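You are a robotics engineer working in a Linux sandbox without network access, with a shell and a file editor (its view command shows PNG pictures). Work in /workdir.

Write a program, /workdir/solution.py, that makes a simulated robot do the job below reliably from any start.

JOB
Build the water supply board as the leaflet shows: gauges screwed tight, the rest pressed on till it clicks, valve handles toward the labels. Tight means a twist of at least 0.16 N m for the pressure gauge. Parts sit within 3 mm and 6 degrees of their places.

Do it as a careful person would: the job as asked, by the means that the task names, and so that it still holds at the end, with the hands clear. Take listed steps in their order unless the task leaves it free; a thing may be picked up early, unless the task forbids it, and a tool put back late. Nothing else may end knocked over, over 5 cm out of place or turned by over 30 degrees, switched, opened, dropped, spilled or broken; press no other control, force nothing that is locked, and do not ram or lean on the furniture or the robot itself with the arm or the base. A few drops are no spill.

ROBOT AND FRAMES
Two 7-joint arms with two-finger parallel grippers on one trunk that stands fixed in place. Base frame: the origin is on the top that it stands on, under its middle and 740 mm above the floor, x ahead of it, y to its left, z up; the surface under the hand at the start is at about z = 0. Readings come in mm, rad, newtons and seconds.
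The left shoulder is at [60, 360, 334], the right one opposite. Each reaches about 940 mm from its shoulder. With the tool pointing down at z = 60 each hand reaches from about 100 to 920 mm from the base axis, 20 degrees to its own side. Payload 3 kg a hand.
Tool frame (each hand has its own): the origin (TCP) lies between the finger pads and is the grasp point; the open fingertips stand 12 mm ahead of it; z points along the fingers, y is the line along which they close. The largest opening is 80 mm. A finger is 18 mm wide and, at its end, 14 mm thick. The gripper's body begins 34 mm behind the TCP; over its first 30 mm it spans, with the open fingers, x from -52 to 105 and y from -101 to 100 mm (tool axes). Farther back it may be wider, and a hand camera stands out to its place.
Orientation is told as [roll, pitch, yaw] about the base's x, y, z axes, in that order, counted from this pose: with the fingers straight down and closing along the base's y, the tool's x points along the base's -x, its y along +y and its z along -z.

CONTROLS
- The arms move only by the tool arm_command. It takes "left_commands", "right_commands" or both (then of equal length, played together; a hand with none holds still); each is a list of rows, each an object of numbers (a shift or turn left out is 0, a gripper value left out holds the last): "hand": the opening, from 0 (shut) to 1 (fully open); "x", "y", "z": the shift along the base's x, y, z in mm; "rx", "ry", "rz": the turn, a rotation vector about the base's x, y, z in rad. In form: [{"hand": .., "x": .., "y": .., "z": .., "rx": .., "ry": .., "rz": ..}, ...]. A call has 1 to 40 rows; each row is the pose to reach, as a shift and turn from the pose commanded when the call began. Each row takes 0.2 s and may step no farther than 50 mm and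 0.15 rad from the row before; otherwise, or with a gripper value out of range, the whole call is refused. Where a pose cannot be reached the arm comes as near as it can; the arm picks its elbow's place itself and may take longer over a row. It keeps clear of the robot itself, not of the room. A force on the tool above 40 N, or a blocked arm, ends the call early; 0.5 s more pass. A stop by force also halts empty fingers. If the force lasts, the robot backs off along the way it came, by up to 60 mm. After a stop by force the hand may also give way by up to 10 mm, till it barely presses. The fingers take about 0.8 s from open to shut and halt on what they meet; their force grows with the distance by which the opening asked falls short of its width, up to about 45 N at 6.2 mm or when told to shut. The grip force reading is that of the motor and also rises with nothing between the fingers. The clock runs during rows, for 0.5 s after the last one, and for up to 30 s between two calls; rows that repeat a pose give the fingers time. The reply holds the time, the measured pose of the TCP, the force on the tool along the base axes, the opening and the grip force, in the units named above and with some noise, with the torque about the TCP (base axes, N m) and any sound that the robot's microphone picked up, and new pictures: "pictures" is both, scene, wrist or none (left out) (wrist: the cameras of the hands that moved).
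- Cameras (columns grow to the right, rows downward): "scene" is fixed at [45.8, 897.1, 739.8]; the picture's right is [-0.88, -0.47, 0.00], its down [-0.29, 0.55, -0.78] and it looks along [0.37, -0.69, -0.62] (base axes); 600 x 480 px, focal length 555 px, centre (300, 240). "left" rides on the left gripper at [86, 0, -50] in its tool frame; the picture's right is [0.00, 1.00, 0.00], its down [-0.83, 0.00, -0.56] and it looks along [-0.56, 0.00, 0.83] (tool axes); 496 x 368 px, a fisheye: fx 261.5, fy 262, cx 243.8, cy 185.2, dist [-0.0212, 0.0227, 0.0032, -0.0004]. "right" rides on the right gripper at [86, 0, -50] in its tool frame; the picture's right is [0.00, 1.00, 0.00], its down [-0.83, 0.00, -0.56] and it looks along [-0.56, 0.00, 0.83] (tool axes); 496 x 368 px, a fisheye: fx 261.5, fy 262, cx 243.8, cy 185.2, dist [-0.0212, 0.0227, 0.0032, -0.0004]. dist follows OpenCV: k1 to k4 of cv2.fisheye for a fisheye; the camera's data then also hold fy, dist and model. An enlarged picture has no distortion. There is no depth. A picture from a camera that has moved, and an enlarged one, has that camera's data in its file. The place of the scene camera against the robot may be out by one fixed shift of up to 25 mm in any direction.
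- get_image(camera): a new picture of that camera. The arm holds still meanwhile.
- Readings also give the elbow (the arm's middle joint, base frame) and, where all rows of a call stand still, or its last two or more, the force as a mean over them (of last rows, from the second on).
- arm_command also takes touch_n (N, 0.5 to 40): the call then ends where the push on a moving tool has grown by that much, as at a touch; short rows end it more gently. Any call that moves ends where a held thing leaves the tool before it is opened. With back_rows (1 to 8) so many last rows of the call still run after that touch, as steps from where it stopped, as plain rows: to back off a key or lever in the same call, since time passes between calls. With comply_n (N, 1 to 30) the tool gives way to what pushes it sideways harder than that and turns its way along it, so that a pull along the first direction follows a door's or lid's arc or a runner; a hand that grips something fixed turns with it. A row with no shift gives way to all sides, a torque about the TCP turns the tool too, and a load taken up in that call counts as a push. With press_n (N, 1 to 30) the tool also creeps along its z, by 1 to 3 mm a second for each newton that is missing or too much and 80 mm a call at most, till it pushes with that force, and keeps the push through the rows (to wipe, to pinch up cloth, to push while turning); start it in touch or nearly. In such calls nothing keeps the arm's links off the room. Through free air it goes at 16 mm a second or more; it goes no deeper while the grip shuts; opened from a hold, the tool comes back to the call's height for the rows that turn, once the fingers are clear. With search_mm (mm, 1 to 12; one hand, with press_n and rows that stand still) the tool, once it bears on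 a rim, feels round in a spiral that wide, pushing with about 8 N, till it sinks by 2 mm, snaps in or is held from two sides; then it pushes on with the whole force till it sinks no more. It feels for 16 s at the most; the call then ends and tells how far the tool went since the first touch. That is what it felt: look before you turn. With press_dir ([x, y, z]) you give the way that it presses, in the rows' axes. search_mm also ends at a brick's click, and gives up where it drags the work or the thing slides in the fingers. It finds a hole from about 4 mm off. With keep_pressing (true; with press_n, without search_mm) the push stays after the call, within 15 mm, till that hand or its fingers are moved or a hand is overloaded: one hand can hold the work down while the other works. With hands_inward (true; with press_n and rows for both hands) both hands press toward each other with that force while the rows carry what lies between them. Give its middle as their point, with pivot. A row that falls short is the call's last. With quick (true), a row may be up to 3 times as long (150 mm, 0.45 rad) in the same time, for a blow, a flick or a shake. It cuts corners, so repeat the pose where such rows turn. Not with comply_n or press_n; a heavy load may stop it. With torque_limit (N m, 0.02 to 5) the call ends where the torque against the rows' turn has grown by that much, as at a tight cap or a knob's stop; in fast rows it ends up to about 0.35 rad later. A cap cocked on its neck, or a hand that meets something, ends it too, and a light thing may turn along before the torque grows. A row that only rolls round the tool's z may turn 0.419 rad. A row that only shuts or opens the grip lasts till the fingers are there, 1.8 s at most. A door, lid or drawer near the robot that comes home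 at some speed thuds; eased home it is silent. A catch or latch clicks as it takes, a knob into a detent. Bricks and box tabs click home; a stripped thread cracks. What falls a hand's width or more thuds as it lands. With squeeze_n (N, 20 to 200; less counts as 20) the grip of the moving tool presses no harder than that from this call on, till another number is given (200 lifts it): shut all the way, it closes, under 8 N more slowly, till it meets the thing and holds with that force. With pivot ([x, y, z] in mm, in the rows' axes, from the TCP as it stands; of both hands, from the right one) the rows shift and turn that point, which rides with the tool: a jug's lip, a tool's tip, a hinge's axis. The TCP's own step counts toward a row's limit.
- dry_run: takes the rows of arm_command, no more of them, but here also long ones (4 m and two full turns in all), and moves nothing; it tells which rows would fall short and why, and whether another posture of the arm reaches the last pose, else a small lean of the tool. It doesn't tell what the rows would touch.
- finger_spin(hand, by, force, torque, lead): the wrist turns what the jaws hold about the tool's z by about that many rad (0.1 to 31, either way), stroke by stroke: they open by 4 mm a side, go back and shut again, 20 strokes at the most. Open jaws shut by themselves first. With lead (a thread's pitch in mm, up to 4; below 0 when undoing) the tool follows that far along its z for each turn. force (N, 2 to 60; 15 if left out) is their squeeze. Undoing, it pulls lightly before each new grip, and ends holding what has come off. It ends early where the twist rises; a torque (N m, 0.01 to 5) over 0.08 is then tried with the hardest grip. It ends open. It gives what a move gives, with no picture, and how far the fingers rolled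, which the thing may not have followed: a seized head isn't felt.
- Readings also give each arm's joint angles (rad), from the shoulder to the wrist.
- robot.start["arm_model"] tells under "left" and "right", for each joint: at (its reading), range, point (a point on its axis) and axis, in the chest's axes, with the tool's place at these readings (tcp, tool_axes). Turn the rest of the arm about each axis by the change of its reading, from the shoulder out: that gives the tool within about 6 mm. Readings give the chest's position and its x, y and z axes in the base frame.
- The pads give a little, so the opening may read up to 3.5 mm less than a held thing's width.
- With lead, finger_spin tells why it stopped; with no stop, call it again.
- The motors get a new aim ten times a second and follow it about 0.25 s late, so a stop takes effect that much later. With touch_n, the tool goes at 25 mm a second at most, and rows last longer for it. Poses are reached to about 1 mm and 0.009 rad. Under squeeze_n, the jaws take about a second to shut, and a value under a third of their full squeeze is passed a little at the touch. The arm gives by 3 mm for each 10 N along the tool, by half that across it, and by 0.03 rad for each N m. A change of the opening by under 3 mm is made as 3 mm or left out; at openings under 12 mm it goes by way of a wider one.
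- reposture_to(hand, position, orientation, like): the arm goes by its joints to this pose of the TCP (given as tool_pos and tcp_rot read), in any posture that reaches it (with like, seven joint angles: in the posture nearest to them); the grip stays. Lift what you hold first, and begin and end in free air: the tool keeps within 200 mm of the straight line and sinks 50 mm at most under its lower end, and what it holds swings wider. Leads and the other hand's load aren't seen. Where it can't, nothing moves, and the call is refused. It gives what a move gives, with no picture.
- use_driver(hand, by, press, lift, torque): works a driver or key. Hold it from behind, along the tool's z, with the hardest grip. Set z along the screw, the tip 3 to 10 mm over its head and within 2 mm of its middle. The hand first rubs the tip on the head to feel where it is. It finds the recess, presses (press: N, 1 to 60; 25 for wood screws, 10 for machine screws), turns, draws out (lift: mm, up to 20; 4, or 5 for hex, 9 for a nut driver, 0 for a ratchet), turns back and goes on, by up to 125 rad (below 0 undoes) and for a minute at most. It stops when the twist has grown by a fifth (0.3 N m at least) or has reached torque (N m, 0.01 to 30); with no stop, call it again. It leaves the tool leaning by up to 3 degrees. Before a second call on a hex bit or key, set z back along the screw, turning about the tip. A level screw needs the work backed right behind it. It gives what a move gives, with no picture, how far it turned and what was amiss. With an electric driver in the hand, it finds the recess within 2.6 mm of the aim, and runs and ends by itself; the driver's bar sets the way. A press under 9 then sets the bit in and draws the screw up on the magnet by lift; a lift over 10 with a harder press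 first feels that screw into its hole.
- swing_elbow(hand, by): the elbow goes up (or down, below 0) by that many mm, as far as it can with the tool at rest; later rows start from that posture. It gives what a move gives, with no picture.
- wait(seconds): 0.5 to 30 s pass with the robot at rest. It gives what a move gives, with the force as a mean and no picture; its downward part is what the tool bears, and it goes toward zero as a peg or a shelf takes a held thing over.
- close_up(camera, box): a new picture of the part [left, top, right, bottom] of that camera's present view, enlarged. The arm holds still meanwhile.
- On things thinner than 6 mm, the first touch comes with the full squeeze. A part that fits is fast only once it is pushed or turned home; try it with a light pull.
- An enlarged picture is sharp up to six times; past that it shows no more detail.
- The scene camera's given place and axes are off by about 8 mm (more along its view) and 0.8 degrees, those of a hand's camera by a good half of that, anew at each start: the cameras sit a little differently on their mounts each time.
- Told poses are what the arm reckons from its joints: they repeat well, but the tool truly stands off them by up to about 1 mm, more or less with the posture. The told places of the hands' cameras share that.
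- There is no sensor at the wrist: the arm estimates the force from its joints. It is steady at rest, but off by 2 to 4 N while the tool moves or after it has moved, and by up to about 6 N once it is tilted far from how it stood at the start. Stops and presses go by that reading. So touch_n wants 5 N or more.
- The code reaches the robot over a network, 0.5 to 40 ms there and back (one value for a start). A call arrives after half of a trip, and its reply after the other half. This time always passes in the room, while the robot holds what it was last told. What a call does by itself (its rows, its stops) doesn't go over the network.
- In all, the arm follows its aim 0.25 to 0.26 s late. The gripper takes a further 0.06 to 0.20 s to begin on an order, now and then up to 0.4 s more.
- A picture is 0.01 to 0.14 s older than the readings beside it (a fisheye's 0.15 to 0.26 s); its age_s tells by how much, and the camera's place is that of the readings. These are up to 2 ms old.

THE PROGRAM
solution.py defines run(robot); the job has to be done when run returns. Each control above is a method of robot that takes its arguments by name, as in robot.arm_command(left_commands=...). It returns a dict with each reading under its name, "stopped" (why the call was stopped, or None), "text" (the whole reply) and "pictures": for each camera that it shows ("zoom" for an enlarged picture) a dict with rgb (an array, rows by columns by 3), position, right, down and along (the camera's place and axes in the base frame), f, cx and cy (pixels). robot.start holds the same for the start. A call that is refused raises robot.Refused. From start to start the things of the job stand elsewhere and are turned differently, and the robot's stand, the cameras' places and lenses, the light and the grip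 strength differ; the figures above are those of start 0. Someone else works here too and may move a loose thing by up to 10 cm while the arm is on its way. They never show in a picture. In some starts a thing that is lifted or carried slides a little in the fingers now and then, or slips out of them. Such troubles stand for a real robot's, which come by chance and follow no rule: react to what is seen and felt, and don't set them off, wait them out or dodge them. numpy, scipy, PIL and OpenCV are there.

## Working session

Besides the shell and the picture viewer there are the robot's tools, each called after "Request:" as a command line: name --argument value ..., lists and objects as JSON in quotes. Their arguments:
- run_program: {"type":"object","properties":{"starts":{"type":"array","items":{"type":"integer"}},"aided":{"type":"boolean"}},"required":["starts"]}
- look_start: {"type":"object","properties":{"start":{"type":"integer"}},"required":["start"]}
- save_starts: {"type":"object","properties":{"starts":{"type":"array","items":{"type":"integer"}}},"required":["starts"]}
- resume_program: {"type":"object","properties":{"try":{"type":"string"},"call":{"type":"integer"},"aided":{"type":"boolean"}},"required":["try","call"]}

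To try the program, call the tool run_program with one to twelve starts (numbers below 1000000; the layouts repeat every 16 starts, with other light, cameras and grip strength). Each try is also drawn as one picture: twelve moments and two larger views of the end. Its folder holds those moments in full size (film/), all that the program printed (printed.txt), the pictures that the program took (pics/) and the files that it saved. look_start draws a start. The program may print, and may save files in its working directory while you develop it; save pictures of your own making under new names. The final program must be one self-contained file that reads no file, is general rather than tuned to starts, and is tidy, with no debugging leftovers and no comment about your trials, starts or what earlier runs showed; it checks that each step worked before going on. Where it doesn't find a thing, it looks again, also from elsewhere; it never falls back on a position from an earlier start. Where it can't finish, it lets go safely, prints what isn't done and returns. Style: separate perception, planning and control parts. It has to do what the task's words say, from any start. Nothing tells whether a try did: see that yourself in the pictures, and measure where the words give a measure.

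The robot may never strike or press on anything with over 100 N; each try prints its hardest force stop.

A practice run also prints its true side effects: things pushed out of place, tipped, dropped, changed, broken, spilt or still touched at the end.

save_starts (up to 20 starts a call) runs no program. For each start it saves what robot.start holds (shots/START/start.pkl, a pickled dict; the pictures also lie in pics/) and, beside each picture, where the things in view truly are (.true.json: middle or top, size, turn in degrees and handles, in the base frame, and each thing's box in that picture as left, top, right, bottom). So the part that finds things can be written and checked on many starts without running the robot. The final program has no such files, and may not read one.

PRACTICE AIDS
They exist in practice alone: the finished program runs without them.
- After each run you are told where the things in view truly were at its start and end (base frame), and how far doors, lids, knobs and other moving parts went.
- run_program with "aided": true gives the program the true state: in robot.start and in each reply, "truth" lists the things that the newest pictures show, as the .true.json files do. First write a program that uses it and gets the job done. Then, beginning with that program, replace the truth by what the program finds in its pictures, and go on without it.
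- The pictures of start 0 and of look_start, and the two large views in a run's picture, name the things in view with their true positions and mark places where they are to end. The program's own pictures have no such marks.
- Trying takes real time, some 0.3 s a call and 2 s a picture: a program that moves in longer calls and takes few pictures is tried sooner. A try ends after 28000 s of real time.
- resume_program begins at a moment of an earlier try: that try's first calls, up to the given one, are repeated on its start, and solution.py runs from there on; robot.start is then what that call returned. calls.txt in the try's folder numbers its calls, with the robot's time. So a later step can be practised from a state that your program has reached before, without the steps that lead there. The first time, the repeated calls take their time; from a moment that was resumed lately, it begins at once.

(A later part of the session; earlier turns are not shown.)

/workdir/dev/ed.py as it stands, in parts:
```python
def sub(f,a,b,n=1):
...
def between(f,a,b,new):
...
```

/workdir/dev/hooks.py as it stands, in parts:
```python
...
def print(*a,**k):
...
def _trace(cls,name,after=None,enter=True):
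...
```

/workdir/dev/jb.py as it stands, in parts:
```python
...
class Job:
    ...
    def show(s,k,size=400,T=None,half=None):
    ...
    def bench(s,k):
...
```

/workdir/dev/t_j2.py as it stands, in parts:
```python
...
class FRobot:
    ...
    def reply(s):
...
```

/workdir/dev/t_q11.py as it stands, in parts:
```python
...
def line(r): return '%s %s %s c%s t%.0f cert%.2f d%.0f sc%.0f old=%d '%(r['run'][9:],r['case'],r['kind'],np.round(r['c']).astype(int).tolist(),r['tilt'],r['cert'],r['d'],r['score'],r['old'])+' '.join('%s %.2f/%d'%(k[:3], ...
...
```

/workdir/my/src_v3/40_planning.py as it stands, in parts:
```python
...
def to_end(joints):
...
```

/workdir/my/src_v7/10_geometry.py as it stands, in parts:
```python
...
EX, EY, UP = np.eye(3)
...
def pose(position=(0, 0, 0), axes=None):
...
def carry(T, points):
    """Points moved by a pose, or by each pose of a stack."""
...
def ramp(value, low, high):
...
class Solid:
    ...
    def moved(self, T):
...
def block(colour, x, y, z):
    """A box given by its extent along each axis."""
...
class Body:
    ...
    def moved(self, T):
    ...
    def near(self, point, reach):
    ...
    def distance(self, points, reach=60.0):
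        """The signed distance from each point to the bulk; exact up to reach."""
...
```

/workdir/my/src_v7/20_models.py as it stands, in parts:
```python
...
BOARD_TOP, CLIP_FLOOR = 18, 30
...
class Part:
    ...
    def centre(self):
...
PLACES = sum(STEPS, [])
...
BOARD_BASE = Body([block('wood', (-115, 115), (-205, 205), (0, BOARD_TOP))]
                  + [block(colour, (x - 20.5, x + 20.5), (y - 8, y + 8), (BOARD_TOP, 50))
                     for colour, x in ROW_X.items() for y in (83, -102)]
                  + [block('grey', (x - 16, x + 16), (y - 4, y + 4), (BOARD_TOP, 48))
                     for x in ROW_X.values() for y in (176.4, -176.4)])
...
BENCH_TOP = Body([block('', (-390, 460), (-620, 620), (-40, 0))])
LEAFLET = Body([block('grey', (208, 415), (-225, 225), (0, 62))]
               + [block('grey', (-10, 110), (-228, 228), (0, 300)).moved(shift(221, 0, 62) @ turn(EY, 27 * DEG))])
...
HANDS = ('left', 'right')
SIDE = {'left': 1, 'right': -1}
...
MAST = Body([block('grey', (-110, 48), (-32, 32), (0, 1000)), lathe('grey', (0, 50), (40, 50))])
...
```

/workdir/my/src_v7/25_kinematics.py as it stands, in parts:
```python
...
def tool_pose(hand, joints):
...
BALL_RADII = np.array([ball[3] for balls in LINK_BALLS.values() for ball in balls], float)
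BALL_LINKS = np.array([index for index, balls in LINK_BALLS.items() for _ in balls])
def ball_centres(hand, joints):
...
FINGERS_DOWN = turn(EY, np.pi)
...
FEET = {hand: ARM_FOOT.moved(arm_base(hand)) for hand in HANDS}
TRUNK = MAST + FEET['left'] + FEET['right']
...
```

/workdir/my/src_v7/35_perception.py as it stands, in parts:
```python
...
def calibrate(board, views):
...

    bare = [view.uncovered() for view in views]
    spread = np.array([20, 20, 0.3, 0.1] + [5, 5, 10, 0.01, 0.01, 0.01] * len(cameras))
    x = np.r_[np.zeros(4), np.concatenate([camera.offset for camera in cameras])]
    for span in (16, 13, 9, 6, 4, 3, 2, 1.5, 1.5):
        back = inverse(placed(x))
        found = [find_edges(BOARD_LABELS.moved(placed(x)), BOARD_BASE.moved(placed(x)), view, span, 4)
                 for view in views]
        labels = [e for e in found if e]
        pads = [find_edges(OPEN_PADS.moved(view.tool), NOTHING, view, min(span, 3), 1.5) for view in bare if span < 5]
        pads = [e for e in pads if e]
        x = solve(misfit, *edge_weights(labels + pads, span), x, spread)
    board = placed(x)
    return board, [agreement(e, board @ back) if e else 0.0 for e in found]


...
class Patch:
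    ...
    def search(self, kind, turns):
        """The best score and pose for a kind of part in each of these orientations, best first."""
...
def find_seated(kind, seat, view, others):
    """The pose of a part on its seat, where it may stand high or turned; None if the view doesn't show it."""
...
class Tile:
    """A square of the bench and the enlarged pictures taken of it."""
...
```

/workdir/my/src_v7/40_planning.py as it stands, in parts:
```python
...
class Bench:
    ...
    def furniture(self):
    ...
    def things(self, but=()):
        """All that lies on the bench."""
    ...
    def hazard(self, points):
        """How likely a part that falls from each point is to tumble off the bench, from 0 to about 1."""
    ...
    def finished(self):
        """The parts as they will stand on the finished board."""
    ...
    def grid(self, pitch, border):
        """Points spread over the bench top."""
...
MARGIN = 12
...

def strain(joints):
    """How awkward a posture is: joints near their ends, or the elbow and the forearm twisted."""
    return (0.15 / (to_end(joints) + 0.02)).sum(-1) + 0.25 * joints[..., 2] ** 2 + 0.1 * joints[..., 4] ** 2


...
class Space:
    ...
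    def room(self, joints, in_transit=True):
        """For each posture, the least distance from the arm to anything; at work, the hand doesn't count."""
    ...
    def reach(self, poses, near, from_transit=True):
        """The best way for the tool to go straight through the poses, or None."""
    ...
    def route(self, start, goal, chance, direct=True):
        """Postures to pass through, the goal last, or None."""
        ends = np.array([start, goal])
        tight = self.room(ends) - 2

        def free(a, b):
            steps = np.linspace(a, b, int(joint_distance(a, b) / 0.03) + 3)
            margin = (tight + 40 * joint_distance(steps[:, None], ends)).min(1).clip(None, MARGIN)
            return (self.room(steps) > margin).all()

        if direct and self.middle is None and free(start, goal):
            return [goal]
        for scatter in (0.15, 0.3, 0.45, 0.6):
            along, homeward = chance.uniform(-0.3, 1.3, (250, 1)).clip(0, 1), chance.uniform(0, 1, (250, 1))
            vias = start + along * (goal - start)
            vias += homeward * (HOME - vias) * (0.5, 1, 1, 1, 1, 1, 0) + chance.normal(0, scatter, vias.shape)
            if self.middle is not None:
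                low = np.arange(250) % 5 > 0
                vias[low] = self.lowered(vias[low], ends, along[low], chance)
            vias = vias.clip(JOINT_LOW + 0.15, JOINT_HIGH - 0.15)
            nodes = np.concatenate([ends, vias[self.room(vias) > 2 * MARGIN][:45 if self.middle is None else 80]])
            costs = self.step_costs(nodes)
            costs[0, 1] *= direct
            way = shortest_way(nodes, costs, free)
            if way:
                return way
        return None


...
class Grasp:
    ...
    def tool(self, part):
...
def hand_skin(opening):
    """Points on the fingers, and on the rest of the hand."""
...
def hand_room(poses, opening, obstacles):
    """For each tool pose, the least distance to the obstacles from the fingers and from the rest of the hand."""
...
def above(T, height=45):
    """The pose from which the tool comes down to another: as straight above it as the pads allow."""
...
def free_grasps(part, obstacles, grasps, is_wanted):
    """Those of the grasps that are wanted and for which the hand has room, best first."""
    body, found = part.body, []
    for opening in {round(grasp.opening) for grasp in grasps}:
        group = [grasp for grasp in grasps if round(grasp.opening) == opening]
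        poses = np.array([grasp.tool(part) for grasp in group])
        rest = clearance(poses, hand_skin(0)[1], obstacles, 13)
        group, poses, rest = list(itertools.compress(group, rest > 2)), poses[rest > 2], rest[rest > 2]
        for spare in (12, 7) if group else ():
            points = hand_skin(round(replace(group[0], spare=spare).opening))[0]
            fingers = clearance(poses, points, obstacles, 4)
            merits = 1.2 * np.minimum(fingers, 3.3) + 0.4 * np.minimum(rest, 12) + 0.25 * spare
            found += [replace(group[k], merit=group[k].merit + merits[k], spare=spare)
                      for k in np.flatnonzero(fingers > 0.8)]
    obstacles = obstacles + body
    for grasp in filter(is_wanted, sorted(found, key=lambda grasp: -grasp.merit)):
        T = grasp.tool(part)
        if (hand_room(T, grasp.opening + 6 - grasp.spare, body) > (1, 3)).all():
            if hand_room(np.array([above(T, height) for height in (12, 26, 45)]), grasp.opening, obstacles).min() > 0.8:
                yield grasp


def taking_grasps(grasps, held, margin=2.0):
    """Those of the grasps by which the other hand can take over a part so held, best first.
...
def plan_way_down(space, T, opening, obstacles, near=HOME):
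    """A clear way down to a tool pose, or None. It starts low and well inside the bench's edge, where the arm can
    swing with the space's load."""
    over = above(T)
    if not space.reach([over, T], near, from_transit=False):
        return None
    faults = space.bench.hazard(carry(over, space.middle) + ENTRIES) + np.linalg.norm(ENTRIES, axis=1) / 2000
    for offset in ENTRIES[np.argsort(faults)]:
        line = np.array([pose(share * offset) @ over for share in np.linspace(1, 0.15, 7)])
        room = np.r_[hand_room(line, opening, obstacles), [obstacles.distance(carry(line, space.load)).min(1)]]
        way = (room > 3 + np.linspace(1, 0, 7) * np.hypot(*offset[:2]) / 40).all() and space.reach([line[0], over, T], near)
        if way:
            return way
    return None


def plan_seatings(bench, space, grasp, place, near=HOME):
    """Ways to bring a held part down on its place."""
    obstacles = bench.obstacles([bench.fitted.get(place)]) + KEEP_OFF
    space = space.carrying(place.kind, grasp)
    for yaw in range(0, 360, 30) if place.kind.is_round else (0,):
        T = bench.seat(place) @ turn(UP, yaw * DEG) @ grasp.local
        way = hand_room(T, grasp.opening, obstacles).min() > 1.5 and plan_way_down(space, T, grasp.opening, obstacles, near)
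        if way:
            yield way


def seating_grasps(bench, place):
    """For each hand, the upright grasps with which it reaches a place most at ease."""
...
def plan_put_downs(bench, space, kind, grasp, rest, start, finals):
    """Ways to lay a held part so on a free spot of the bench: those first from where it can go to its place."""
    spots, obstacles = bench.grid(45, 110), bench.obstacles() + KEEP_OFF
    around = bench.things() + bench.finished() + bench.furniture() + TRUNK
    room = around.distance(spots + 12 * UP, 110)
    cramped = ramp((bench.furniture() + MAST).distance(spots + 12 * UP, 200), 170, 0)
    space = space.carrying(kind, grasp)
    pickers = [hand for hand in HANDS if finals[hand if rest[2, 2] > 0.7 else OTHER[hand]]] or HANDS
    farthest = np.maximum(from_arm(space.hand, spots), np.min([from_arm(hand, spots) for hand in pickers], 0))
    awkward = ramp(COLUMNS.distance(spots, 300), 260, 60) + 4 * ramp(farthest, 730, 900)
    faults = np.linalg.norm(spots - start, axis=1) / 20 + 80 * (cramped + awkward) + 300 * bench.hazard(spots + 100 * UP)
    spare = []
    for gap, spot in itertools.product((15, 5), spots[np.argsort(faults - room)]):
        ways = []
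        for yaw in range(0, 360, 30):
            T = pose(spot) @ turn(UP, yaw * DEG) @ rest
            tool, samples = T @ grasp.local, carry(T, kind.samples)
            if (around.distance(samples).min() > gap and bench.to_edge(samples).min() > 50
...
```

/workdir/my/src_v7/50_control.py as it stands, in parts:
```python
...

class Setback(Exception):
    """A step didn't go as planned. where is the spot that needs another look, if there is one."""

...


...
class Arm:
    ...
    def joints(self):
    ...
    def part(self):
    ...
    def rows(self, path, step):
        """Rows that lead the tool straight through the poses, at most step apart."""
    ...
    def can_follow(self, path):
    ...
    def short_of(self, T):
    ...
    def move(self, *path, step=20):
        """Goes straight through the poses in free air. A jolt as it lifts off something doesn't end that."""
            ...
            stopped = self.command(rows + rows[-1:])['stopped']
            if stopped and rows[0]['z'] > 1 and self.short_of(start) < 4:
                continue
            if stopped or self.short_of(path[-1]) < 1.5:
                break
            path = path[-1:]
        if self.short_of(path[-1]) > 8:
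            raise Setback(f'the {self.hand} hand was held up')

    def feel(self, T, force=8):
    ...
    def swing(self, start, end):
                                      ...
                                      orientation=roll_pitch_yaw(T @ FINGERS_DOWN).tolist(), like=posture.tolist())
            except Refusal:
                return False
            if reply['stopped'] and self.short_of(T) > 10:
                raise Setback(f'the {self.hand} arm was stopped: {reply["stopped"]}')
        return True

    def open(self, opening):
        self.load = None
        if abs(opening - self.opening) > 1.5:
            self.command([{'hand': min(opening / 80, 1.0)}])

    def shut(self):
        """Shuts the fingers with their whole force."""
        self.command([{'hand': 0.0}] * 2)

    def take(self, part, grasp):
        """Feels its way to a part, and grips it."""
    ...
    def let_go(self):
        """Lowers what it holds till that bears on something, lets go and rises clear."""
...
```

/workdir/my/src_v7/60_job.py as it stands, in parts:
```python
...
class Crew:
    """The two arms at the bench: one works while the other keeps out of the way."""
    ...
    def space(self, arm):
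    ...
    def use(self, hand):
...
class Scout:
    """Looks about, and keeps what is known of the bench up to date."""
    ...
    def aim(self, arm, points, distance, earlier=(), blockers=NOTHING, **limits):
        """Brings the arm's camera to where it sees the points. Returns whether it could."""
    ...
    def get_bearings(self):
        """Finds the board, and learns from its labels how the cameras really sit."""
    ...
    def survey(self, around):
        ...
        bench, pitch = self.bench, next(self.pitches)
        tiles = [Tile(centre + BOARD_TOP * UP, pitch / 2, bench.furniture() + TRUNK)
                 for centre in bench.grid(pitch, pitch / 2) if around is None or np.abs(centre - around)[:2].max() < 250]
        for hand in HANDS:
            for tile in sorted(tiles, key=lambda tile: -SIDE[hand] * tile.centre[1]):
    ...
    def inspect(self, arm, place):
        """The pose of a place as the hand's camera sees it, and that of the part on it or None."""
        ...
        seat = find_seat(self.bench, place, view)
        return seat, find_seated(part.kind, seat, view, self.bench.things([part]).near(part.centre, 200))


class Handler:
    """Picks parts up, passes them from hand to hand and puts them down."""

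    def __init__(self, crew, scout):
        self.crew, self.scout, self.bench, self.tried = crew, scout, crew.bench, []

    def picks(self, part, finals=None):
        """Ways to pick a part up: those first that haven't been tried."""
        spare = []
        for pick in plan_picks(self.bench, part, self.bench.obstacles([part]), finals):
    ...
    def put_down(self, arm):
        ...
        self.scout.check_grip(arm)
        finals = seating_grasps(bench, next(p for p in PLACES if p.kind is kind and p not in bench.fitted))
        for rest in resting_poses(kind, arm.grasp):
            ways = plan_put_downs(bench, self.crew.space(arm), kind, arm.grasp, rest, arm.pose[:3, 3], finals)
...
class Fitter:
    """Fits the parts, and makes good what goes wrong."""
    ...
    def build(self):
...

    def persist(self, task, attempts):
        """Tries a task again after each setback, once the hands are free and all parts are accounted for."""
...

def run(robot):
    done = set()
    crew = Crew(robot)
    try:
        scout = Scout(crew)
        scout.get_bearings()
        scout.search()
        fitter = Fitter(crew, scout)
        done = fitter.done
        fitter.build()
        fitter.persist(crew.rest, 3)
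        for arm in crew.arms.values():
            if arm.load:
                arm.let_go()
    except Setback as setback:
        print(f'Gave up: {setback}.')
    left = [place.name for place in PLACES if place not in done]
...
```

```bash
cd /workdir; export OMP_NUM_THREADS=1 OPENBLAS_NUM_THREADS=1; cat > dev/t_k7.py <<'E'
exec(open('/workdir/dev/jb.py').read())
ims=[]
for run,N in (('033_start46',1079),('033_start55',316),('032_start46',2943)):
    J=Job(run); k=max(i for i,s in enumerate(J.snaps) if s['n']<N); b=J.bench(k)
    n,c,a,r=[x for x in J.calls if x[0]==N and x[3]][0]
    h='left' if 'left_commands' in a else 'right'
    T=pose(r[h+'_tool_pos'],Rotation.from_euler('xyz',r[h+'_tcp_rot']).as_matrix())@FINGERS_DOWN
    q=np.array(r[h+'_joint angles']); w=r[h+'_grip_width']
    print(run,n,h,T[:3,3],'z',T[:3,2].round(2),'x',T[:3,0].round(2),r['stopped'][:100], r[h+'_force'],r[h+'_moment'],q)
    C=ball_centres(h,q)
    for name,body in [(p.kind.name+str(p.centre.round()),p.body) for p in b.loose+list(b.fitted.values())]+[('peg',b.pegboard),('board',BOARD_BASE.moved(b.board)),('mast',MAST),('lf',FEET['left']),('rf',FEET['right'])]:
        P=np.concatenate(hand_skin(round(w))); d=body.distance(carry(T,P),40); m=BALL_LINKS>3; m&=BALL_LINKS<8
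        e=(body.distance(C[m],120)-BALL_RADII[m]).min()
        if d.min()<25 or e<20: print('   ',name,d.min().round(1),P[d.argmin()].round(),'arm',e.round())
    i=max(i for i,e in enumerate(J.log) if e['n']<N)
    for kk,f in enumerate(J.fits):
        if f['views'][0][0]==i: ims+=J.show(kk,400)
cv2.imwrite('/workdir/my/o.png',np.hstack(ims)[...,::-1])
E
python dev/t_k7.py
```

```text
033_start46 1079 right [172.1  81.7  47. ] z [ 0.23  0.14 -0.96] x [-0.81 -0.52 -0.27] stopped in row 8 (right hand): the force on the tool changed by as much as was asked; the commanded  [1.1, 0.5, -0.2] [-0.06, 0.04, -0.06] [ 1.04  0.38  0.17  2.48 -1.28  0.23  1.87]
    red valve[189. 101.  22.] -0.1 [-9. 28. 12.] arm 50.0
    gauge[274.  12.  89.] 9.7 [ -31. -102.  -50.] arm 50.0
    mast 10.8 [105.  17. -84.] arm 14.0
033_start55 316 right [102.5 195.2  22.4] z [ 0.01  0.26 -0.97] x [-0.05 -0.96 -0.26] stopped in row 16 (right hand): the force on the tool changed by as much as was asked; the commanded [-0.9, -1.3, 1.3] [0.07, -0.24, 0.04] [ 0.96  0.67  0.39  2.18 -1.18  0.18  0.88]
    end stop[103. 201.  12.] 6.5 [ -9. -22.  12.] arm 50.0
    red valve[145. 241.  15.] -3.2 [ -9. -37.  12.] arm 50.0
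    mast 40.0 [-9. 22. -7.] arm 10.0
032_start46 2943 right [173.7  81.5  47.7] z [ 0.21  0.13 -0.97] x [-0.81 -0.53 -0.25] stopped in row 8 (right hand): the force on the tool changed by as much as was asked; the commanded  [2.5, -0.8, -1.4] [0.03, 0.11, -0.08] [ 1.33  0.36 -0.1   2.52 -1.03  0.14  1.68]
    red valve[190. 100.  22.] -0.3 [-9. 23. 12.] arm 50.0
    gauge[274.  12.  89.] 7.2 [ -31. -102.  -50.] arm 50.0
    board 24.8 [ -9. -33.  12.] arm 50.0
    mast 13.4 [105.  17. -84.] arm 19.0
```

View /workdir/my/o.png

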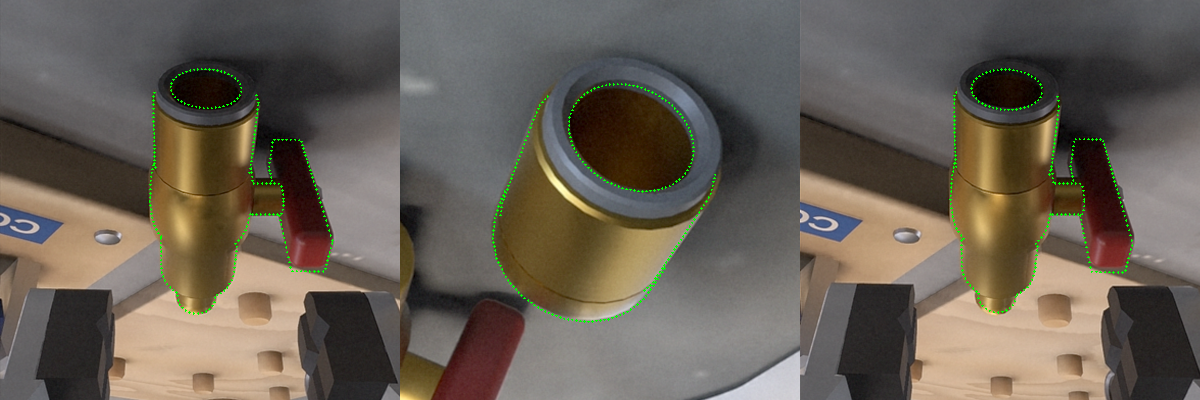

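View /workdir/my/leaf.png

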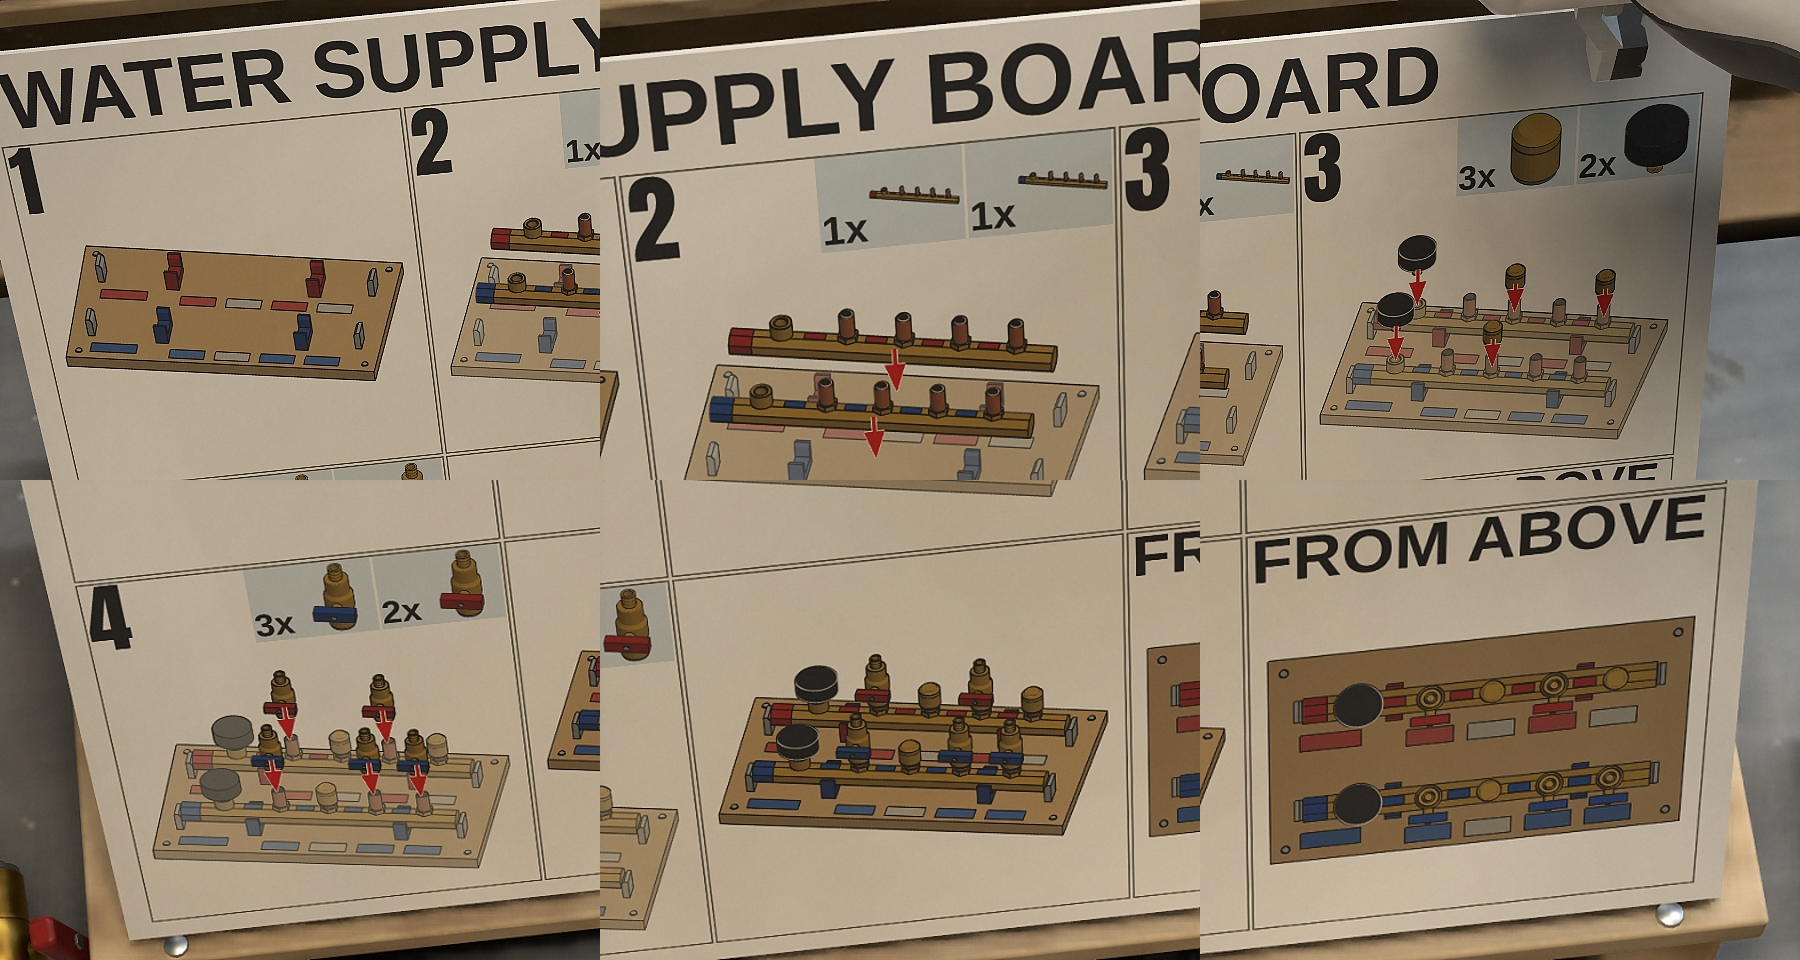

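```bash
cd /workdir; cat src/30_vision.py; cat dev/j2.sh; cat dev/t_j2.py
```

```text
# ======================================================================================================
# Perception: pictures, colours and the fitting of models
# ======================================================================================================

@dataclass
class Calibration:
    """What is learnt about a camera: how it sits off its mount, and its colour cast."""
    offset: np.ndarray = field(default_factory=lambda: np.zeros(6))
    cast: np.ndarray = field(default_factory=lambda: np.zeros(3))


class View:
    """A hand camera's picture, with the tool's pose at the time, and the robot as it then stood in the way."""

    def __init__(self, picture, tool, calibration, cover=NOTHING):
        self.rgb = np.ascontiguousarray(picture['rgb'])
        self.tool, self.calibration, self.cover = tool, calibration, cover
        self.focal = np.array([picture['f'], picture.get('fy', picture['f'])], float)
        self.middle = np.array([picture['cx'], picture['cy']], float) - 0.5
        self.lens = picture.get('dist') if picture.get('model') == 'fisheye' else None
        self.size = np.array(self.rgb.shape[1::-1])
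        self.level = np.log(np.median(self.rgb[::4, ::4, 1]) + 6.0)
        self.update()

    def update(self):
        self.frame = self.tool @ CAMERA_MOUNT @ nudge(self.calibration.offset)
        self.eye = self.frame[:3, 3]

    def uncovered(self):
        view = copy.copy(self)
        view.cover = NOTHING
        return view

    def project(self, points):
        q = (points - self.eye) @ self.frame[:3, :3]
        if self.lens is None:
            return q[..., :2] / np.maximum(q[..., 2:], 1e-3) * self.focal + self.middle
        angle = np.minimum(np.arctan2(np.linalg.norm(q[..., :2], axis=-1), q[..., 2]), 1.6)
        radius = angle * np.polyval([*self.lens[::-1], 1], angle ** 2)
        return unit(q[..., :2]) * radius[..., None] * self.focal + self.middle

    def shows(self, points, border=2):
        uv = self.project(points)
        return ((uv >= border) & (uv <= self.size - 1 - border)).all(-1)

    def hides(self, points):
        return self.cover.blocks(self.eye, points)

    def grain(self, point):
        """The size of a pixel at that point."""
        return np.linalg.norm(point - self.eye) / self.focal[0]

    def sample(self, points, blur=0.0):
        """The colours at a two-dimensional array of points, blurred by so many pixels."""
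        uv = self.project(points).astype(np.float32)
        rgb = cv2.GaussianBlur(self.rgb, (0, 0), blur) if blur > 0.5 else self.rgb
        return cv2.remap(rgb, uv[..., 0], uv[..., 1], cv2.INTER_LINEAR, borderMode=cv2.BORDER_REPLICATE)

    def colours(self, points, blur=0.0):
        return classify(self.sample(points, blur), self.calibration.cast, self.level)


def classify(rgb, cast, level):
    """How much each pixel looks like each material, from 0 to 1."""
    logs = np.log(rgb + np.float32(6)) - cast.astype(np.float32)
    red, yellow = logs[..., 0] - logs[..., 1], logs[..., 1] - logs[..., 2]
    light = logs[..., 1] - np.float32(level)
    glare = ramp(rgb[..., 0].astype(np.float32), 235, 252)
    plain = ramp(np.hypot(red, yellow), 0.45, 0.2)
    brass = ramp(yellow - red + 0.15 * glare, 0.18, 0.42) * ramp(yellow + 0.3 * glare, 0.3, 0.5)
    return {'brass': brass,
            'bore': np.maximum(brass, ramp(light, -0.4, -1.0)),
            'copper': ramp(red, 0.3, 0.45) * ramp(yellow, 0.12, 0.3) * ramp(yellow - red, 0.35, 0.15),
            'red': ramp(red - 0.8 * yellow, 0.2, 0.5),
            'blue': ramp(-red - yellow, 0.25, 0.55),
            'wood': ramp(red + yellow, 0.15, 0.35) * ramp(red + yellow, 0.95, 0.7),
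            'black': ramp(light, 0.0, -0.9) * plain,
            'white': ramp(light, -0.1, 0.5) * plain,
            'paper': ramp(red + yellow, 0.42, 0.12)}


def outlines(body, eye, project):
    """The solids from far to near, boards first, each with the corners on its outline and their projections."""
    found = []
    depth = np.linalg.norm(body.centres - eye, axis=1) + [1e4 * (s.colour == 'wood') for s in body.solids]
    for k in np.argsort(-depth):
        solid = body.solids[k]
        flat = project(solid.corners)
        hull = cv2.convexHull(flat.astype(np.float32), returnPoints=False)[:, 0]
        found.append((solid, solid.corners[hull], flat[hull]))
    return found


def outline_points(body, others, view, spacing):
    """Points on the visible colour edges of a body: place, outward direction, colours inside and outside."""
    ahead = body.centres.mean(0) - view.eye
    axes = axes_from(ahead, view.frame[:3, 0])

    def project(points):
        q = (points - view.eye) @ axes
        return q[:, :2] / np.maximum(q[:, 2:], 1.0) * np.linalg.norm(ahead)

    drawn = outlines(body + others, view.eye, project)
    own = {id(solid) for solid in body.solids}
    points, outward, owner = [], [], []
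    for k, (solid, corners, flat) in enumerate(drawn):
        if id(solid) in own and solid.colour != 'grey':
            run = np.cumsum(np.linalg.norm(np.roll(flat, -1, 0) - flat, axis=1))
            marks = np.arange(spacing / 2, run[-1], spacing)
            side = np.searchsorted(run, marks)
            part = (run[side] - marks) / np.diff(run, prepend=0)[side]
            start, end = corners[side], corners[(side + 1) % len(corners)]
            points.append(end + (start - end) * part[:, None])
            outward.append(unit(np.cross(end - start, points[-1] - view.eye)))
            owner += [k] * len(marks)
    points, outward, owner = np.concatenate(points), np.concatenate(outward), np.array(owner)
    probes = project(np.concatenate([points - 0.2 * outward, points + 0.7 * outward]))
    front = np.full(len(probes), -1)
    for k, (_, _, flat) in enumerate(drawn):
        sides = np.roll(flat, -1, 0) - flat
        normals = np.stack([sides[:, 1], -sides[:, 0]], 1)
        front[(probes @ normals.T <= (normals * flat).sum(1)).all(1)] = k
    inner, outer = front.reshape(2, -1)
    names = np.array([solid.colour for solid, _, _ in drawn] + [''])
    keep = (inner <= owner) & (outer < owner) & (names[outer] != names[owner]) & view.shows(points, 4)
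    keep &= ~view.hides(points)
    return points[keep], outward[keep], names[owner[keep]], names[outer[keep]]


@dataclass
class Edges:
    """Outline points of a model, and where a picture shows the matching edges."""
    view: View
    points: np.ndarray
    pixels: np.ndarray
    normals: np.ndarray
    strength: np.ndarray
    noise: float

    def misfit(self, motion):
        """How far each point lies from its edge once the model has made this motion."""
        return ((self.view.project(carry(motion, self.points)) - self.pixels) * self.normals).sum(1)


DARK_RIM = 0.35  # Brass darkens toward its outline, and so looks this much smaller than it is.


def find_edges(body, others, view, span, spacing):
    """Looks for the edge of each outline point within span of it."""
    grain = view.grain(body.centres.mean(0))
    points, outward, inside, outside = outline_points(body, others, view, max(spacing, 1.5 * grain))
    if len(points) < 6:
        return None
    step, width = max(0.5 * grain, span / 12), 4
    count = int(np.ceil(span / step)) + 1
    offsets = np.arange(0.5 - count - width, count + width) * step
    seen = view.colours(points[:, None] + outward[:, None] * offsets[:, None], max(0.6, 0.6 * step / grain))
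    profile = np.zeros((len(points), len(offsets)), np.float32)
    for colour, likeness in seen.items():
        profile[inside == colour] += likeness[inside == colour]
        profile[outside == colour] -= likeness[outside == colour]
    profile[np.isin(outside, list(seen))] /= 2
    kernel = np.array([[0.15, 0.25, 0.3, 0.3, -0.3, -0.3, -0.25, -0.15]], np.float32)
    drop = cv2.filter2D(profile, -1, kernel)[:, width:width + 2 * count + 1]
    places = np.arange(-count, count + 1) * step
    best = np.argmax((drop * (1 - 0.3 * (places / places[-1]) ** 2))[:, 1:-1], 1) + 1
    before, peak, after = (drop[np.arange(len(best)), best + k] for k in (-1, 0, 1))
    between = np.clip(0.5 * (after - before) / np.maximum(2 * peak - before - after, 1e-3), -1, 1)
    edge = points + outward * (places[best] + between * step + DARK_RIM * (inside == 'brass'))[:, None]
    along = np.cross(outward, unit(points - view.eye))
    pixels = view.project(edge)
    tangent, across = view.project(edge + along) - pixels, view.project(edge + outward) - pixels
    normals = np.stack([tangent[:, 1], -tangent[:, 0]], 1)
    normals /= (normals * across).sum(1, keepdims=True)
    return Edges(view, points, pixels, normals, np.clip(peak, 0, 1), np.hypot(0.3, 0.5 * grain))


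def solve(misfit, weights, scale, start, spread, rounds=3):
    """Robust Gauss-Newton steps from start; spread says how far each unknown is expected from zero."""
    x, deltas = start.copy(), np.diag(np.minimum(spread, 1.0) * 1e-3)
    slope = np.stack([(misfit(x + d) - misfit(x)) / d.sum() for d in deltas], 1)
    for _ in range(rounds):
        residual = misfit(x)
        w = weights / (1 + (residual / scale) ** 2)
        x -= np.linalg.solve(slope.T * w @ slope + np.diag(spread ** -2.0),
                             slope.T @ (w * residual) + x / spread ** 2)
    return x


def edge_weights(edges, span):
    """The weight of each edge, and the misfit at which it counts half."""
    weights = np.concatenate([ramp(e.strength, 0.1, 0.6) / e.noise ** 2 / 6 for e in edges])
    scale = np.concatenate([np.full(len(e.points), max(e.noise, span / 4)) for e in edges])
    return weights, scale


def agreement(edges, motion):
    """The share of the outline that the picture confirms."""
    close = ramp(np.abs(edges.misfit(motion)), 3 * edges.noise + 0.3, edges.noise + 0.3)
    return float(np.mean(close * ramp(edges.strength, 0.1, 0.4)))


def fit_pose(body, T, views, others, spread, spans=(6, 4, 2.5, 1.5), axes=None):
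    """Fits a body to the edges in the views, starting at pose T.

    spread is the leeway along and about the given axes (else the base's), about the body's middle.
    Several views may each be a little off, as the arms are. Returns the pose and how well the views agree.
    """
    pivot = pose(carry(T, body.centres.mean(0)), axes)
    local = inverse(pivot) @ T
    spacing = max(1.5, np.ptp(body.corners(), axis=0).max() / 60)
    spread = np.r_[spread, np.full(2 * len(views), 0.3 if len(views) > 1 else 0.001)]

    def placed(x, k):
        return pose(views[k].frame[:3, :2] @ x[6 + 2 * k:8 + 2 * k]) @ pivot @ nudge(x) @ local

    x, score = np.zeros(len(spread)), 0.0
    for span in spans:
        found = {k: find_edges(body.moved(placed(x, k)), others, view, span, spacing) for k, view in enumerate(views)}
        edges = {k: e for k, e in found.items() if e}
        if not edges:
            break
        back = {k: inverse(placed(x, k)) for k in edges}
        x = solve(lambda y: np.concatenate([e.misfit(placed(y, k) @ back[k]) for k, e in edges.items()]),
                  *edge_weights(edges.values(), span), x, spread)
        score = np.average([agreement(e, placed(x, k) @ back[k]) for k, e in edges.items()],
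                           weights=[len(e.points) for e in edges.values()])
    return pivot @ nudge(x) @ local, score


class Plan:
    """A square of a level plane, as a grid on which pictures and models are compared."""

    def __init__(self, centre, half, step):
        self.centre, self.step, self.count = np.asarray(centre, float), step, int(np.ceil(half / step))
        ticks = np.arange(-self.count, self.count + 1) * step
        self.points = self.centre + np.stack([*np.meshgrid(ticks, ticks), np.zeros((len(ticks),) * 2)], -1)

    def cell(self, points, eye):
        """Where the rays from the eye through the points meet the grid, in cells from its middle."""
        rays = points - eye
        hits = eye[:2] + rays[..., :2] * (self.centre[2] - eye[2]) / np.minimum(rays[..., 2:], -1.0)
        return (hits - self.centre[:2]) / self.step

    def draw(self, body, eye, palette, count=None):
        """A picture of a body on the grid, with a channel for each colour of the palette."""
        count = self.count if count is None else count
        canvas = np.zeros((2 * count + 1, 2 * count + 1, len(palette)), np.uint8)
        for solid, _, flat in outlines(body, eye, lambda points: self.cell(points, eye)):
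            paint = [1 if solid.colour == colour or colour == 'any' else 0 for colour in palette]
            cv2.fillConvexPoly(canvas, np.round(np.clip(flat + count, -2000, 2000) * 16).astype(np.int32),
                               paint, shift=4)
        return canvas

    def colours(self, view):
        return view.colours(self.points, 0.4 * self.step / view.grain(self.centre))
cd /workdir; export OMP_NUM_THREADS=1 OPENBLAS_NUM_THREADS=1; (timeout 570 python dev/t_j2.py 0 1 2 3 4 5 6 7 > my/ga.txt 2>&1 & timeout 570 python dev/t_j2.py 8 9 10 11 12 13 14 15 > my/gb.txt 2>&1; wait); cat my/ga.txt my/gb.txt | cut -c1-250
# the whole job with the real control code on an ideal robot: where loads travel
import sys; argv=sys.argv; __name__='x'
exec(open('/workdir/dev/t_g1.py').read())
PATH=[]; PH=['']; NCALL=[0]
class FRobot:
    class Refused(Exception): pass
    def __init__(s): s.q={h:PARKED.copy() for h in HANDS}; s.w={h:80. for h in HANDS}; s.expect=24; s.start=s.reply(); s.crew=None
    def reply(s):
        r={'stopped':None,'text':''}
        for h in HANDS:
            T=tool_pose(h,s.q[h]); r.update({h+'_tool_pos':T[:3,3],h+'_tcp_rot':roll_pitch_yaw(T@FINGERS_DOWN),h+'_joint angles':s.q[h],h+'_grip_width':s.w[h],h+'_force':np.zeros(3)})
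        return r
    def get_image(s,camera): return dict(s.reply(),pictures={camera:dict(rgb=np.zeros((8,8,3),np.uint8),f=261,cx=4,cy=4)})
    def note(s,h,qs,what):
        arm=s.crew.arms[h]
        if arm.load:
            P=carry(tool_pose(h,np.array(qs)),carry(inverse(arm.grasp.local),arm.load.middle))
            for a,b in zip(P,P[1:]): PATH.append((PH[0]+what,*(a+b)/2,np.linalg.norm(a-b)))
    def reposture_to(s,hand,position,orientation,like):
        NCALL[0]+=1; s.note(hand,np.linspace(s.q[hand],like,12),' swing'); s.q[hand]=np.array(like); return s.reply()
    def dry_run(s,**a): return s.reply()
    def arm_command(s,**a):
        h=next(h for h in HANDS if h+'_commands' in a); T0=tool_pose(h,s.q[h]); qs=[s.q[h]]; NCALL[0]+=1
        assert len(a[h+'_commands'])<=40
        for row in a[h+'_commands']:
            if 'hand' in row: s.w[h]=row['hand']*80 or s.expect; continue
            T=pose(T0[:3,3]+[row.get(k,0) for k in 'xyz'],Rotation.from_rotvec([row.get(k,0) for k in('rx','ry','rz')]).as_matrix()@T0[:3,:3])
            o=postures(h,T,288)
            if len(o): qs.append(o[joint_distance(o,qs[-1]).argmin()])
        s.note(h,qs,' line') if len(qs)>1 else None; s.q[h]=qs[-1]; return s.reply()
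class FScout:
    def examine(s,p,h): return p
    def recheck(s,*a): pass
    def check_grip(s,*a): return None,True
    def search(s,*a): pass
_take=Arm.take
def take(self,part,grasp): self.rig.robot.expect=grasp.width; PH[0]='lift' if PH[0]!='meet' else 'meet'; return _take(self,part,grasp)
Arm.take=take
def phase(cls,name,label):
    f=getattr(cls,name)
    def g(*a,**k): PH[0]=label; return f(*a,**k)
    setattr(cls,name,g)
phase(Handler,'hand_over','meet'); phase(Handler,'put_down','put'); phase(Fitter,'come_over','seat'); phase(Handler,'pick_up','lift')
_pd=Handler.put_down
def pd(self,arm):
    _pd(self,arm); p=self.bench.loose[-1]; p.pose=shift(z=-p.body.corners()[:,2].min())@p.pose; PUTS.append(f'{p.kind.name}{p.centre[:2].round().astype(int).tolist()}t{tilt_of(p.pose):.0f}')
Handler.put_down=pd; PUTS=[]
def fit(self,place):
    arm=self.handler.fetch(place)
    if not self.come_over(arm,arm.grasp,place): raise Setback('no seating')
    arm.load=None; self.bench.fitted[place]=Part(place.kind,self.bench.seat(place)); self.done.add(place); arm.leave()
Fitter.fit=fit
_p=Fitter.persist; Fitter.persist=lambda s,t,n:_p(s,t,min(n,2))
def crew_for(bench):
    R=FRobot(); crew=Crew(R); R.crew=crew; crew.bench=bench; return crew
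def report(bench):
    P=np.array([p[1:] for p in PATH]); ph=np.array([p[0] for p in PATH]); L=carry(inverse(bench.board),P[:,:3])
    d=np.minimum(L[:,:2]-BENCH_LOW,BENCH_HIGH-L[:,:2]).min(1); z=(L[:,2]-15).clip(1,None); r=0.3*np.exp(-d/(1.2*z*(z/130)**0.5))
    return 'risk %.0f len %.1fm'%((r*P[:,3]).sum(),P[:,3].sum()/1e3)+' | '+' '.join(f"{k}:{(r*P[:,3])[ph==k].sum():.0f}/z{np.average(L[ph==k,2],weights=P[ph==k,3]+1e-9):.0f}/{L[ph==k,2].max():.0f}" for k in sorted(set(ph)))
for s in map(int,argv[1:]):
    bench=bench_of(s); T0=time.process_time(); PATH.clear(); PUTS.clear(); NCALL[0]=0
    bench.loose=[p for p in bench.loose if not (s==2 and np.linalg.norm(p.centre[:2]-(313,50))<5)]
    f=Fitter(crew_for(bench),FScout()); f.build(); print(s,'done',len(f.done),'t',round(time.process_time()-T0),'puts',len(PUTS),'calls',NCALL[0],report(bench),flush=True)
```

```bash
cd /workdir; cat > /tmp/e1.py <<'E'
exec(open('/workdir/dev/ed.py').read())
sub('20_models.py',"block('grey', (208, 415), (-225, 225), (0, 62))","block('grey', (205, 415), (-225, 225), (0, 61))")
sub('40_planning.py','''def strain(joints):
    """How awkward a posture is: joints near their ends, or the elbow and the forearm twisted."""
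    return (0.15 / (to_end(joints) + 0.02)).sum(-1) + 0.25 * joints[..., 2] ** 2 + 0.1 * joints[..., 4] ** 2
''','''def binding(joints):
    """How near a posture is to those that the robot shuns: the forearm on its side, with the wrist straight or the
    elbow folded."""
    straight, folded = ramp(np.abs(joints[..., 5]), 0.7, 0.4), ramp(joints[..., 3], 2.7, 2.86)
    return ramp(np.abs(np.sin(joints[..., 4])), 0.65, 0.85) * np.maximum(straight, folded)


def strain(joints):
    """How awkward a posture is: joints near their ends, or the elbow and the forearm twisted."""
    twisted = 0.25 * joints[..., 2] ** 2 + 0.1 * joints[..., 4] ** 2
    return (0.15 / (to_end(joints) + 0.02)).sum(-1) + twisted + binding(joints)
''')
sub('40_planning.py','''            nodes = np.concatenate([ends, vias[self.room(vias) > 2 * MARGIN][:45 if self.middle is None else 80]])
''','''            vias = vias[(self.room(vias) > 2 * MARGIN) & (binding(vias) < 0.7)]
            nodes = np.concatenate([ends, vias[:45 if self.middle is None else 80]])
''')
sub('40_planning.py','''    obstacles = obstacles + body
    for grasp in filter(is_wanted, sorted(found, key=lambda grasp: -grasp.merit)):
        T = grasp.tool(part)
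        if (hand_room(T, grasp.opening + 6 - grasp.spare, body) > (1, 3)).all():
            if hand_room(np.array([above(T, height) for height in (12, 26, 45)]), grasp.opening, obstacles).min() > 0.8:
                yield grasp
''','''    for grasp in filter(is_wanted, sorted(found, key=lambda grasp: -grasp.merit)):
        T = grasp.tool(part)
        descent = np.array([above(T, height) for height in (8, 16, 24, 33, 45)])
        if ((hand_room(T, grasp.opening + 6 - grasp.spare, body) > (1, 3)).all()
                and hand_room(descent, grasp.opening, body).min() > grasp.spare / 6
                and hand_room(descent, grasp.opening, obstacles).min() > 0.8):
            yield grasp
''')
sub('40_planning.py','''        way = (room > 3 + np.linspace(1, 0, 7) * np.hypot(*offset[:2]) / 40).all() and space.reach([line[0], over, T], near)
''','''        needed = 3 + np.linspace(1, 0, 7) * np.hypot(*offset[:2]) / 40
        way = (room > needed).all() and space.reach([line[0], over, T], near)
''')
sub('40_planning.py','''        way = hand_room(T, grasp.opening, obstacles).min() > 1.5 and plan_way_down(space, T, grasp.opening, obstacles, near)
''','''        has_room = hand_room(T, grasp.opening, obstacles).min() > 1.5
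        way = has_room and plan_way_down(space, T, grasp.opening, obstacles, near)
''')
sub('40_planning.py','''    faults = np.linalg.norm(spots - start, axis=1) / 20 + 80 * (cramped + awkward) + 300 * bench.hazard(spots + 100 * UP)
''','''    hazard = bench.hazard(spots + 100 * UP)
    faults = np.linalg.norm(spots - start, axis=1) / 20 + 80 * (cramped + awkward) + 300 * hazard
''')
sub('50_control.py','''            if stopped and rows[0]['z'] > 1 and self.short_of(start) < 4:
                continue
            if stopped or self.short_of(path[-1]) < 1.5:
                break
            path = path[-1:]
''','''            if stopped and rows[0]['z'] > 1 and self.short_of(start) < 4:
                continue
            if stopped and 'force' in stopped and rows[-1]['z'] < 1:
                raise Setback(f'the {self.hand} hand ran into something')
            if stopped or self.short_of(path[-1]) < 1.5:
                break
            path = path[-1:]
''')
sub('50_control.py','''            except Refusal:
                return False
            if reply['stopped'] and self.short_of(T) > 10:
                raise Setback(f'the {self.hand} arm was stopped: {reply["stopped"]}')
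        return True
''','''            except Refusal:
                if not self.glide(tool_pose(self.hand, np.linspace(last, posture, 6)[1:])):
                    return False
            else:
                if reply['stopped'] and self.short_of(T) > 10:
                    raise Setback(f'the {self.hand} arm was stopped: {reply["stopped"]}')
        return True

    def glide(self, poses):
        """Leads the tool through the poses with the elbow left to the robot, if it can. Returns whether it did."""
        path = list(poses)
        if len(self.rows(path, 29)) >= MOST_ROWS or not self.can_follow(path):
            return False
        self.move(*path, step=29)
        return True
''')
sub('50_control.py','''class Setback(Exception):''','''MOST_ROWS = 40


class Setback(Exception):''')
sub('60_job.py','''        finals = seating_grasps(bench, next(p for p in PLACES if p.kind is kind and p not in bench.fitted))
''','''        place = min((place for place in PLACES if place.kind is kind), key=lambda place: place in bench.fitted)
        finals = seating_grasps(bench, place)
''')
sub('60_job.py','''        tiles = [Tile(centre + BOARD_TOP * UP, pitch / 2, bench.furniture() + TRUNK)
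                 for centre in bench.grid(pitch, pitch / 2) if around is None or np.abs(centre - around)[:2].max() < 250]
''','''        centres = [centre + BOARD_TOP * UP for centre in bench.grid(pitch, pitch / 2)
                   if around is None or np.abs(centre - around)[:2].max() < 250]
        tiles = [Tile(centre, pitch / 2, bench.furniture() + TRUNK) for centre in centres]
''')
sub('60_job.py','''        return seat, find_seated(part.kind, seat, view, self.bench.things([part]).near(part.centre, 200))
''','''        return seat, find_seated(part.kind, seat, view, self.bench.things([part]).near(part.centre, 200))

    def review(self, places):
        """Looks at the board from well above it. Returns those of the places on which it misses the part."""
        doubtful = set(places)
        for hand, azimuth in itertools.product(HANDS, (180, 120)):
            if doubtful:
                arm, azimuths = self.crew.use(hand), [SIDE[hand] * azimuth + k for k in (0, -20, 20)]
                if self.aim(arm, self.bench.finished().centres, 450, azimuths=azimuths, elevations=(66, 78)):
                    doubtful = {place for place in doubtful if self.inspect(arm, place)[1] is None}
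        return doubtful
''')
between('60_job.py','def run(robot):',None,'''def run(robot):
    done = set()
    crew = Crew(robot)
    try:
        scout = Scout(crew)
        scout.get_bearings()
        scout.search()
        fitter = Fitter(crew, scout)
        done = fitter.done
        fitter.build()
        fitter.finish()
    except Setback as setback:
        print(f'Gave up: {setback}.')
    left = [place.name for place in PLACES if place not in done]
    print(f'Not done: {", ".join(left)}.' if left else 'The water supply board is built.')
''')
sub('60_job.py','''    def persist(self, task, attempts):''','''    def finish(self):
        """Empties the hands, takes them clear of the board and sees that all is still on it."""
        self.persist(self.crew.rest, 3)
        for arm in self.crew.arms.values():
            if arm.load:
                arm.let_go()
        self.done -= self.scout.review(self.done)

    def persist(self, task, attempts):''')
sub('35_perception.py','''        labels = [e for e in found if e]
''','''        labels = [e for e in found if e]
        if not labels:
            return board, [0.0]
''')
E
python /tmp/e1.py; awk 'length>120{print FILENAME": "FNR}' src/*.py; bash dev/j2.sh
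```

```text
0 done 12 t 56 puts 3 calls 379 risk 233 len 10.9m | lift line:15/z70/116 meet swing:63/z125/155 put line:4/z68/103 put swing:21/z115/162 seat line:10/z156/192 seat swing:121/z143/220
1 done 12 t 55 puts 3 calls 383 risk 241 len 11.6m | lift line:16/z75/143 meet swing:64/z124/204 put line:6/z80/127 put swing:22/z120/158 seat line:6/z146/164 seat swing:127/z146/187
2 done 12 t 61 puts 3 calls 417 risk 499 len 11.9m | lift line:8/z69/117 meet swing:41/z115/223 put line:1/z64/107 put swing:33/z137/173 seat line:15/z162/192 seat swing:401/z196/531
3 done 12 t 35 puts 1 calls 349 risk 243 len 8.6m | lift line:8/z70/117 meet swing:21/z113/155 put line:2/z71/103 put swing:5/z110/115 seat line:6/z146/164 seat swing:201/z155/243
4 done 12 t 43 puts 1 calls 369 risk 281 len 10.1m | lift line:10/z72/123 meet swing:48/z123/161 put line:0/z53/90 put swing:18/z131/149 seat line:6/z146/164 seat swing:199/z154/211
5 done 12 t 52 puts 2 calls 402 risk 291 len 14.7m | lift line:24/z73/117 meet swing:148/z125/178 put line:1/z66/103 put swing:15/z113/133 seat line:6/z146/164 seat swing:96/z137/171
6 done 12 t 59 puts 1 calls 356 risk 361 len 9.9m | lift line:12/z70/117 meet swing:47/z128/170 put line:0/z51/91 put swing:9/z108/145 seat line:6/z146/164 seat swing:287/z167/321
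7 done 12 t 68 puts 4 calls 396 risk 416 len 12.5m | lift line:12/z69/116 meet swing:49/z116/154 put line:1/z56/95 put swing:47/z130/183 seat line:10/z156/192 seat swing:297/z162/244
8 done 12 t 66 puts 4 calls 403 risk 244 len 12.4m | lift line:9/z69/122 meet swing:76/z127/180 put line:2/z60/103 put swing:23/z111/159 seat line:6/z146/164 seat swing:128/z143/209
9 done 12 t 109 puts 5 calls 455 risk 340 len 13.3m | lift line:15/z70/118 meet swing:71/z125/200 put line:3/z63/105 put swing:54/z131/211 seat line:6/z146/164 seat swing:191/z154/254
10 done 12 t 66 puts 3 calls 412 risk 277 len 12.1m | lift line:12/z72/117 meet swing:54/z127/181 put line:2/z65/103 put swing:29/z122/159 seat line:15/z162/192 seat swing:166/z151/209
11 done 12 t 47 puts 4 calls 404 risk 280 len 11.9m | lift line:15/z69/117 meet swing:103/z126/155 put line:4/z67/103 put swing:20/z113/156 seat line:10/z156/192 seat swing:127/z145/197
12 done 12 t 50 puts 2 calls 400 risk 287 len 13.6m | lift line:14/z73/117 meet swing:121/z130/187 put line:1/z71/104 put swing:18/z123/141 seat line:6/z146/164 seat swing:128/z144/187
13 done 12 t 44 puts 2 calls 405 risk 430 len 10.6m | lift line:9/z72/117 meet swing:180/z162/380 put line:3/z77/113 put swing:13/z119/147 seat line:6/z146/164 seat swing:219/z161/251
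14 done 12 t 53 puts 4 calls 398 risk 215 len 10.8m | lift line:12/z70/117 meet swing:26/z112/152 put line:3/z66/107 put swing:15/z109/147 seat line:6/z146/164 seat swing:154/z144/211
15 done 12 t 34 puts 1 calls 372 risk 233 len 9.2m | lift line:16/z71/117 meet swing:35/z122/168 put line:0/z54/90 put swing:18/z134/147 seat line:6/z146/164 seat swing:159/z150/207
```

```bash
cd /workdir; grep -c "def review\|def finish" src/60_job.py; grep -c "def glide" src/50_control.py; grep -c "def binding" src/40_planning.py; cp -r src my/src_v8; cat >> dev/hooks.py <<'E'
_trace(Scout,'review',lambda s,r,*a:' '.join(p.name for p in r))
_trace(Arm,'glide',_state,False)
E
bash dev/mk.sh; du -sh runs; df -h /workdir | tail -1
```

```text
2
1
1
2676 solution.py
7.8G	runs
/dev/vda        252G  9.6G   72G  12% /
```

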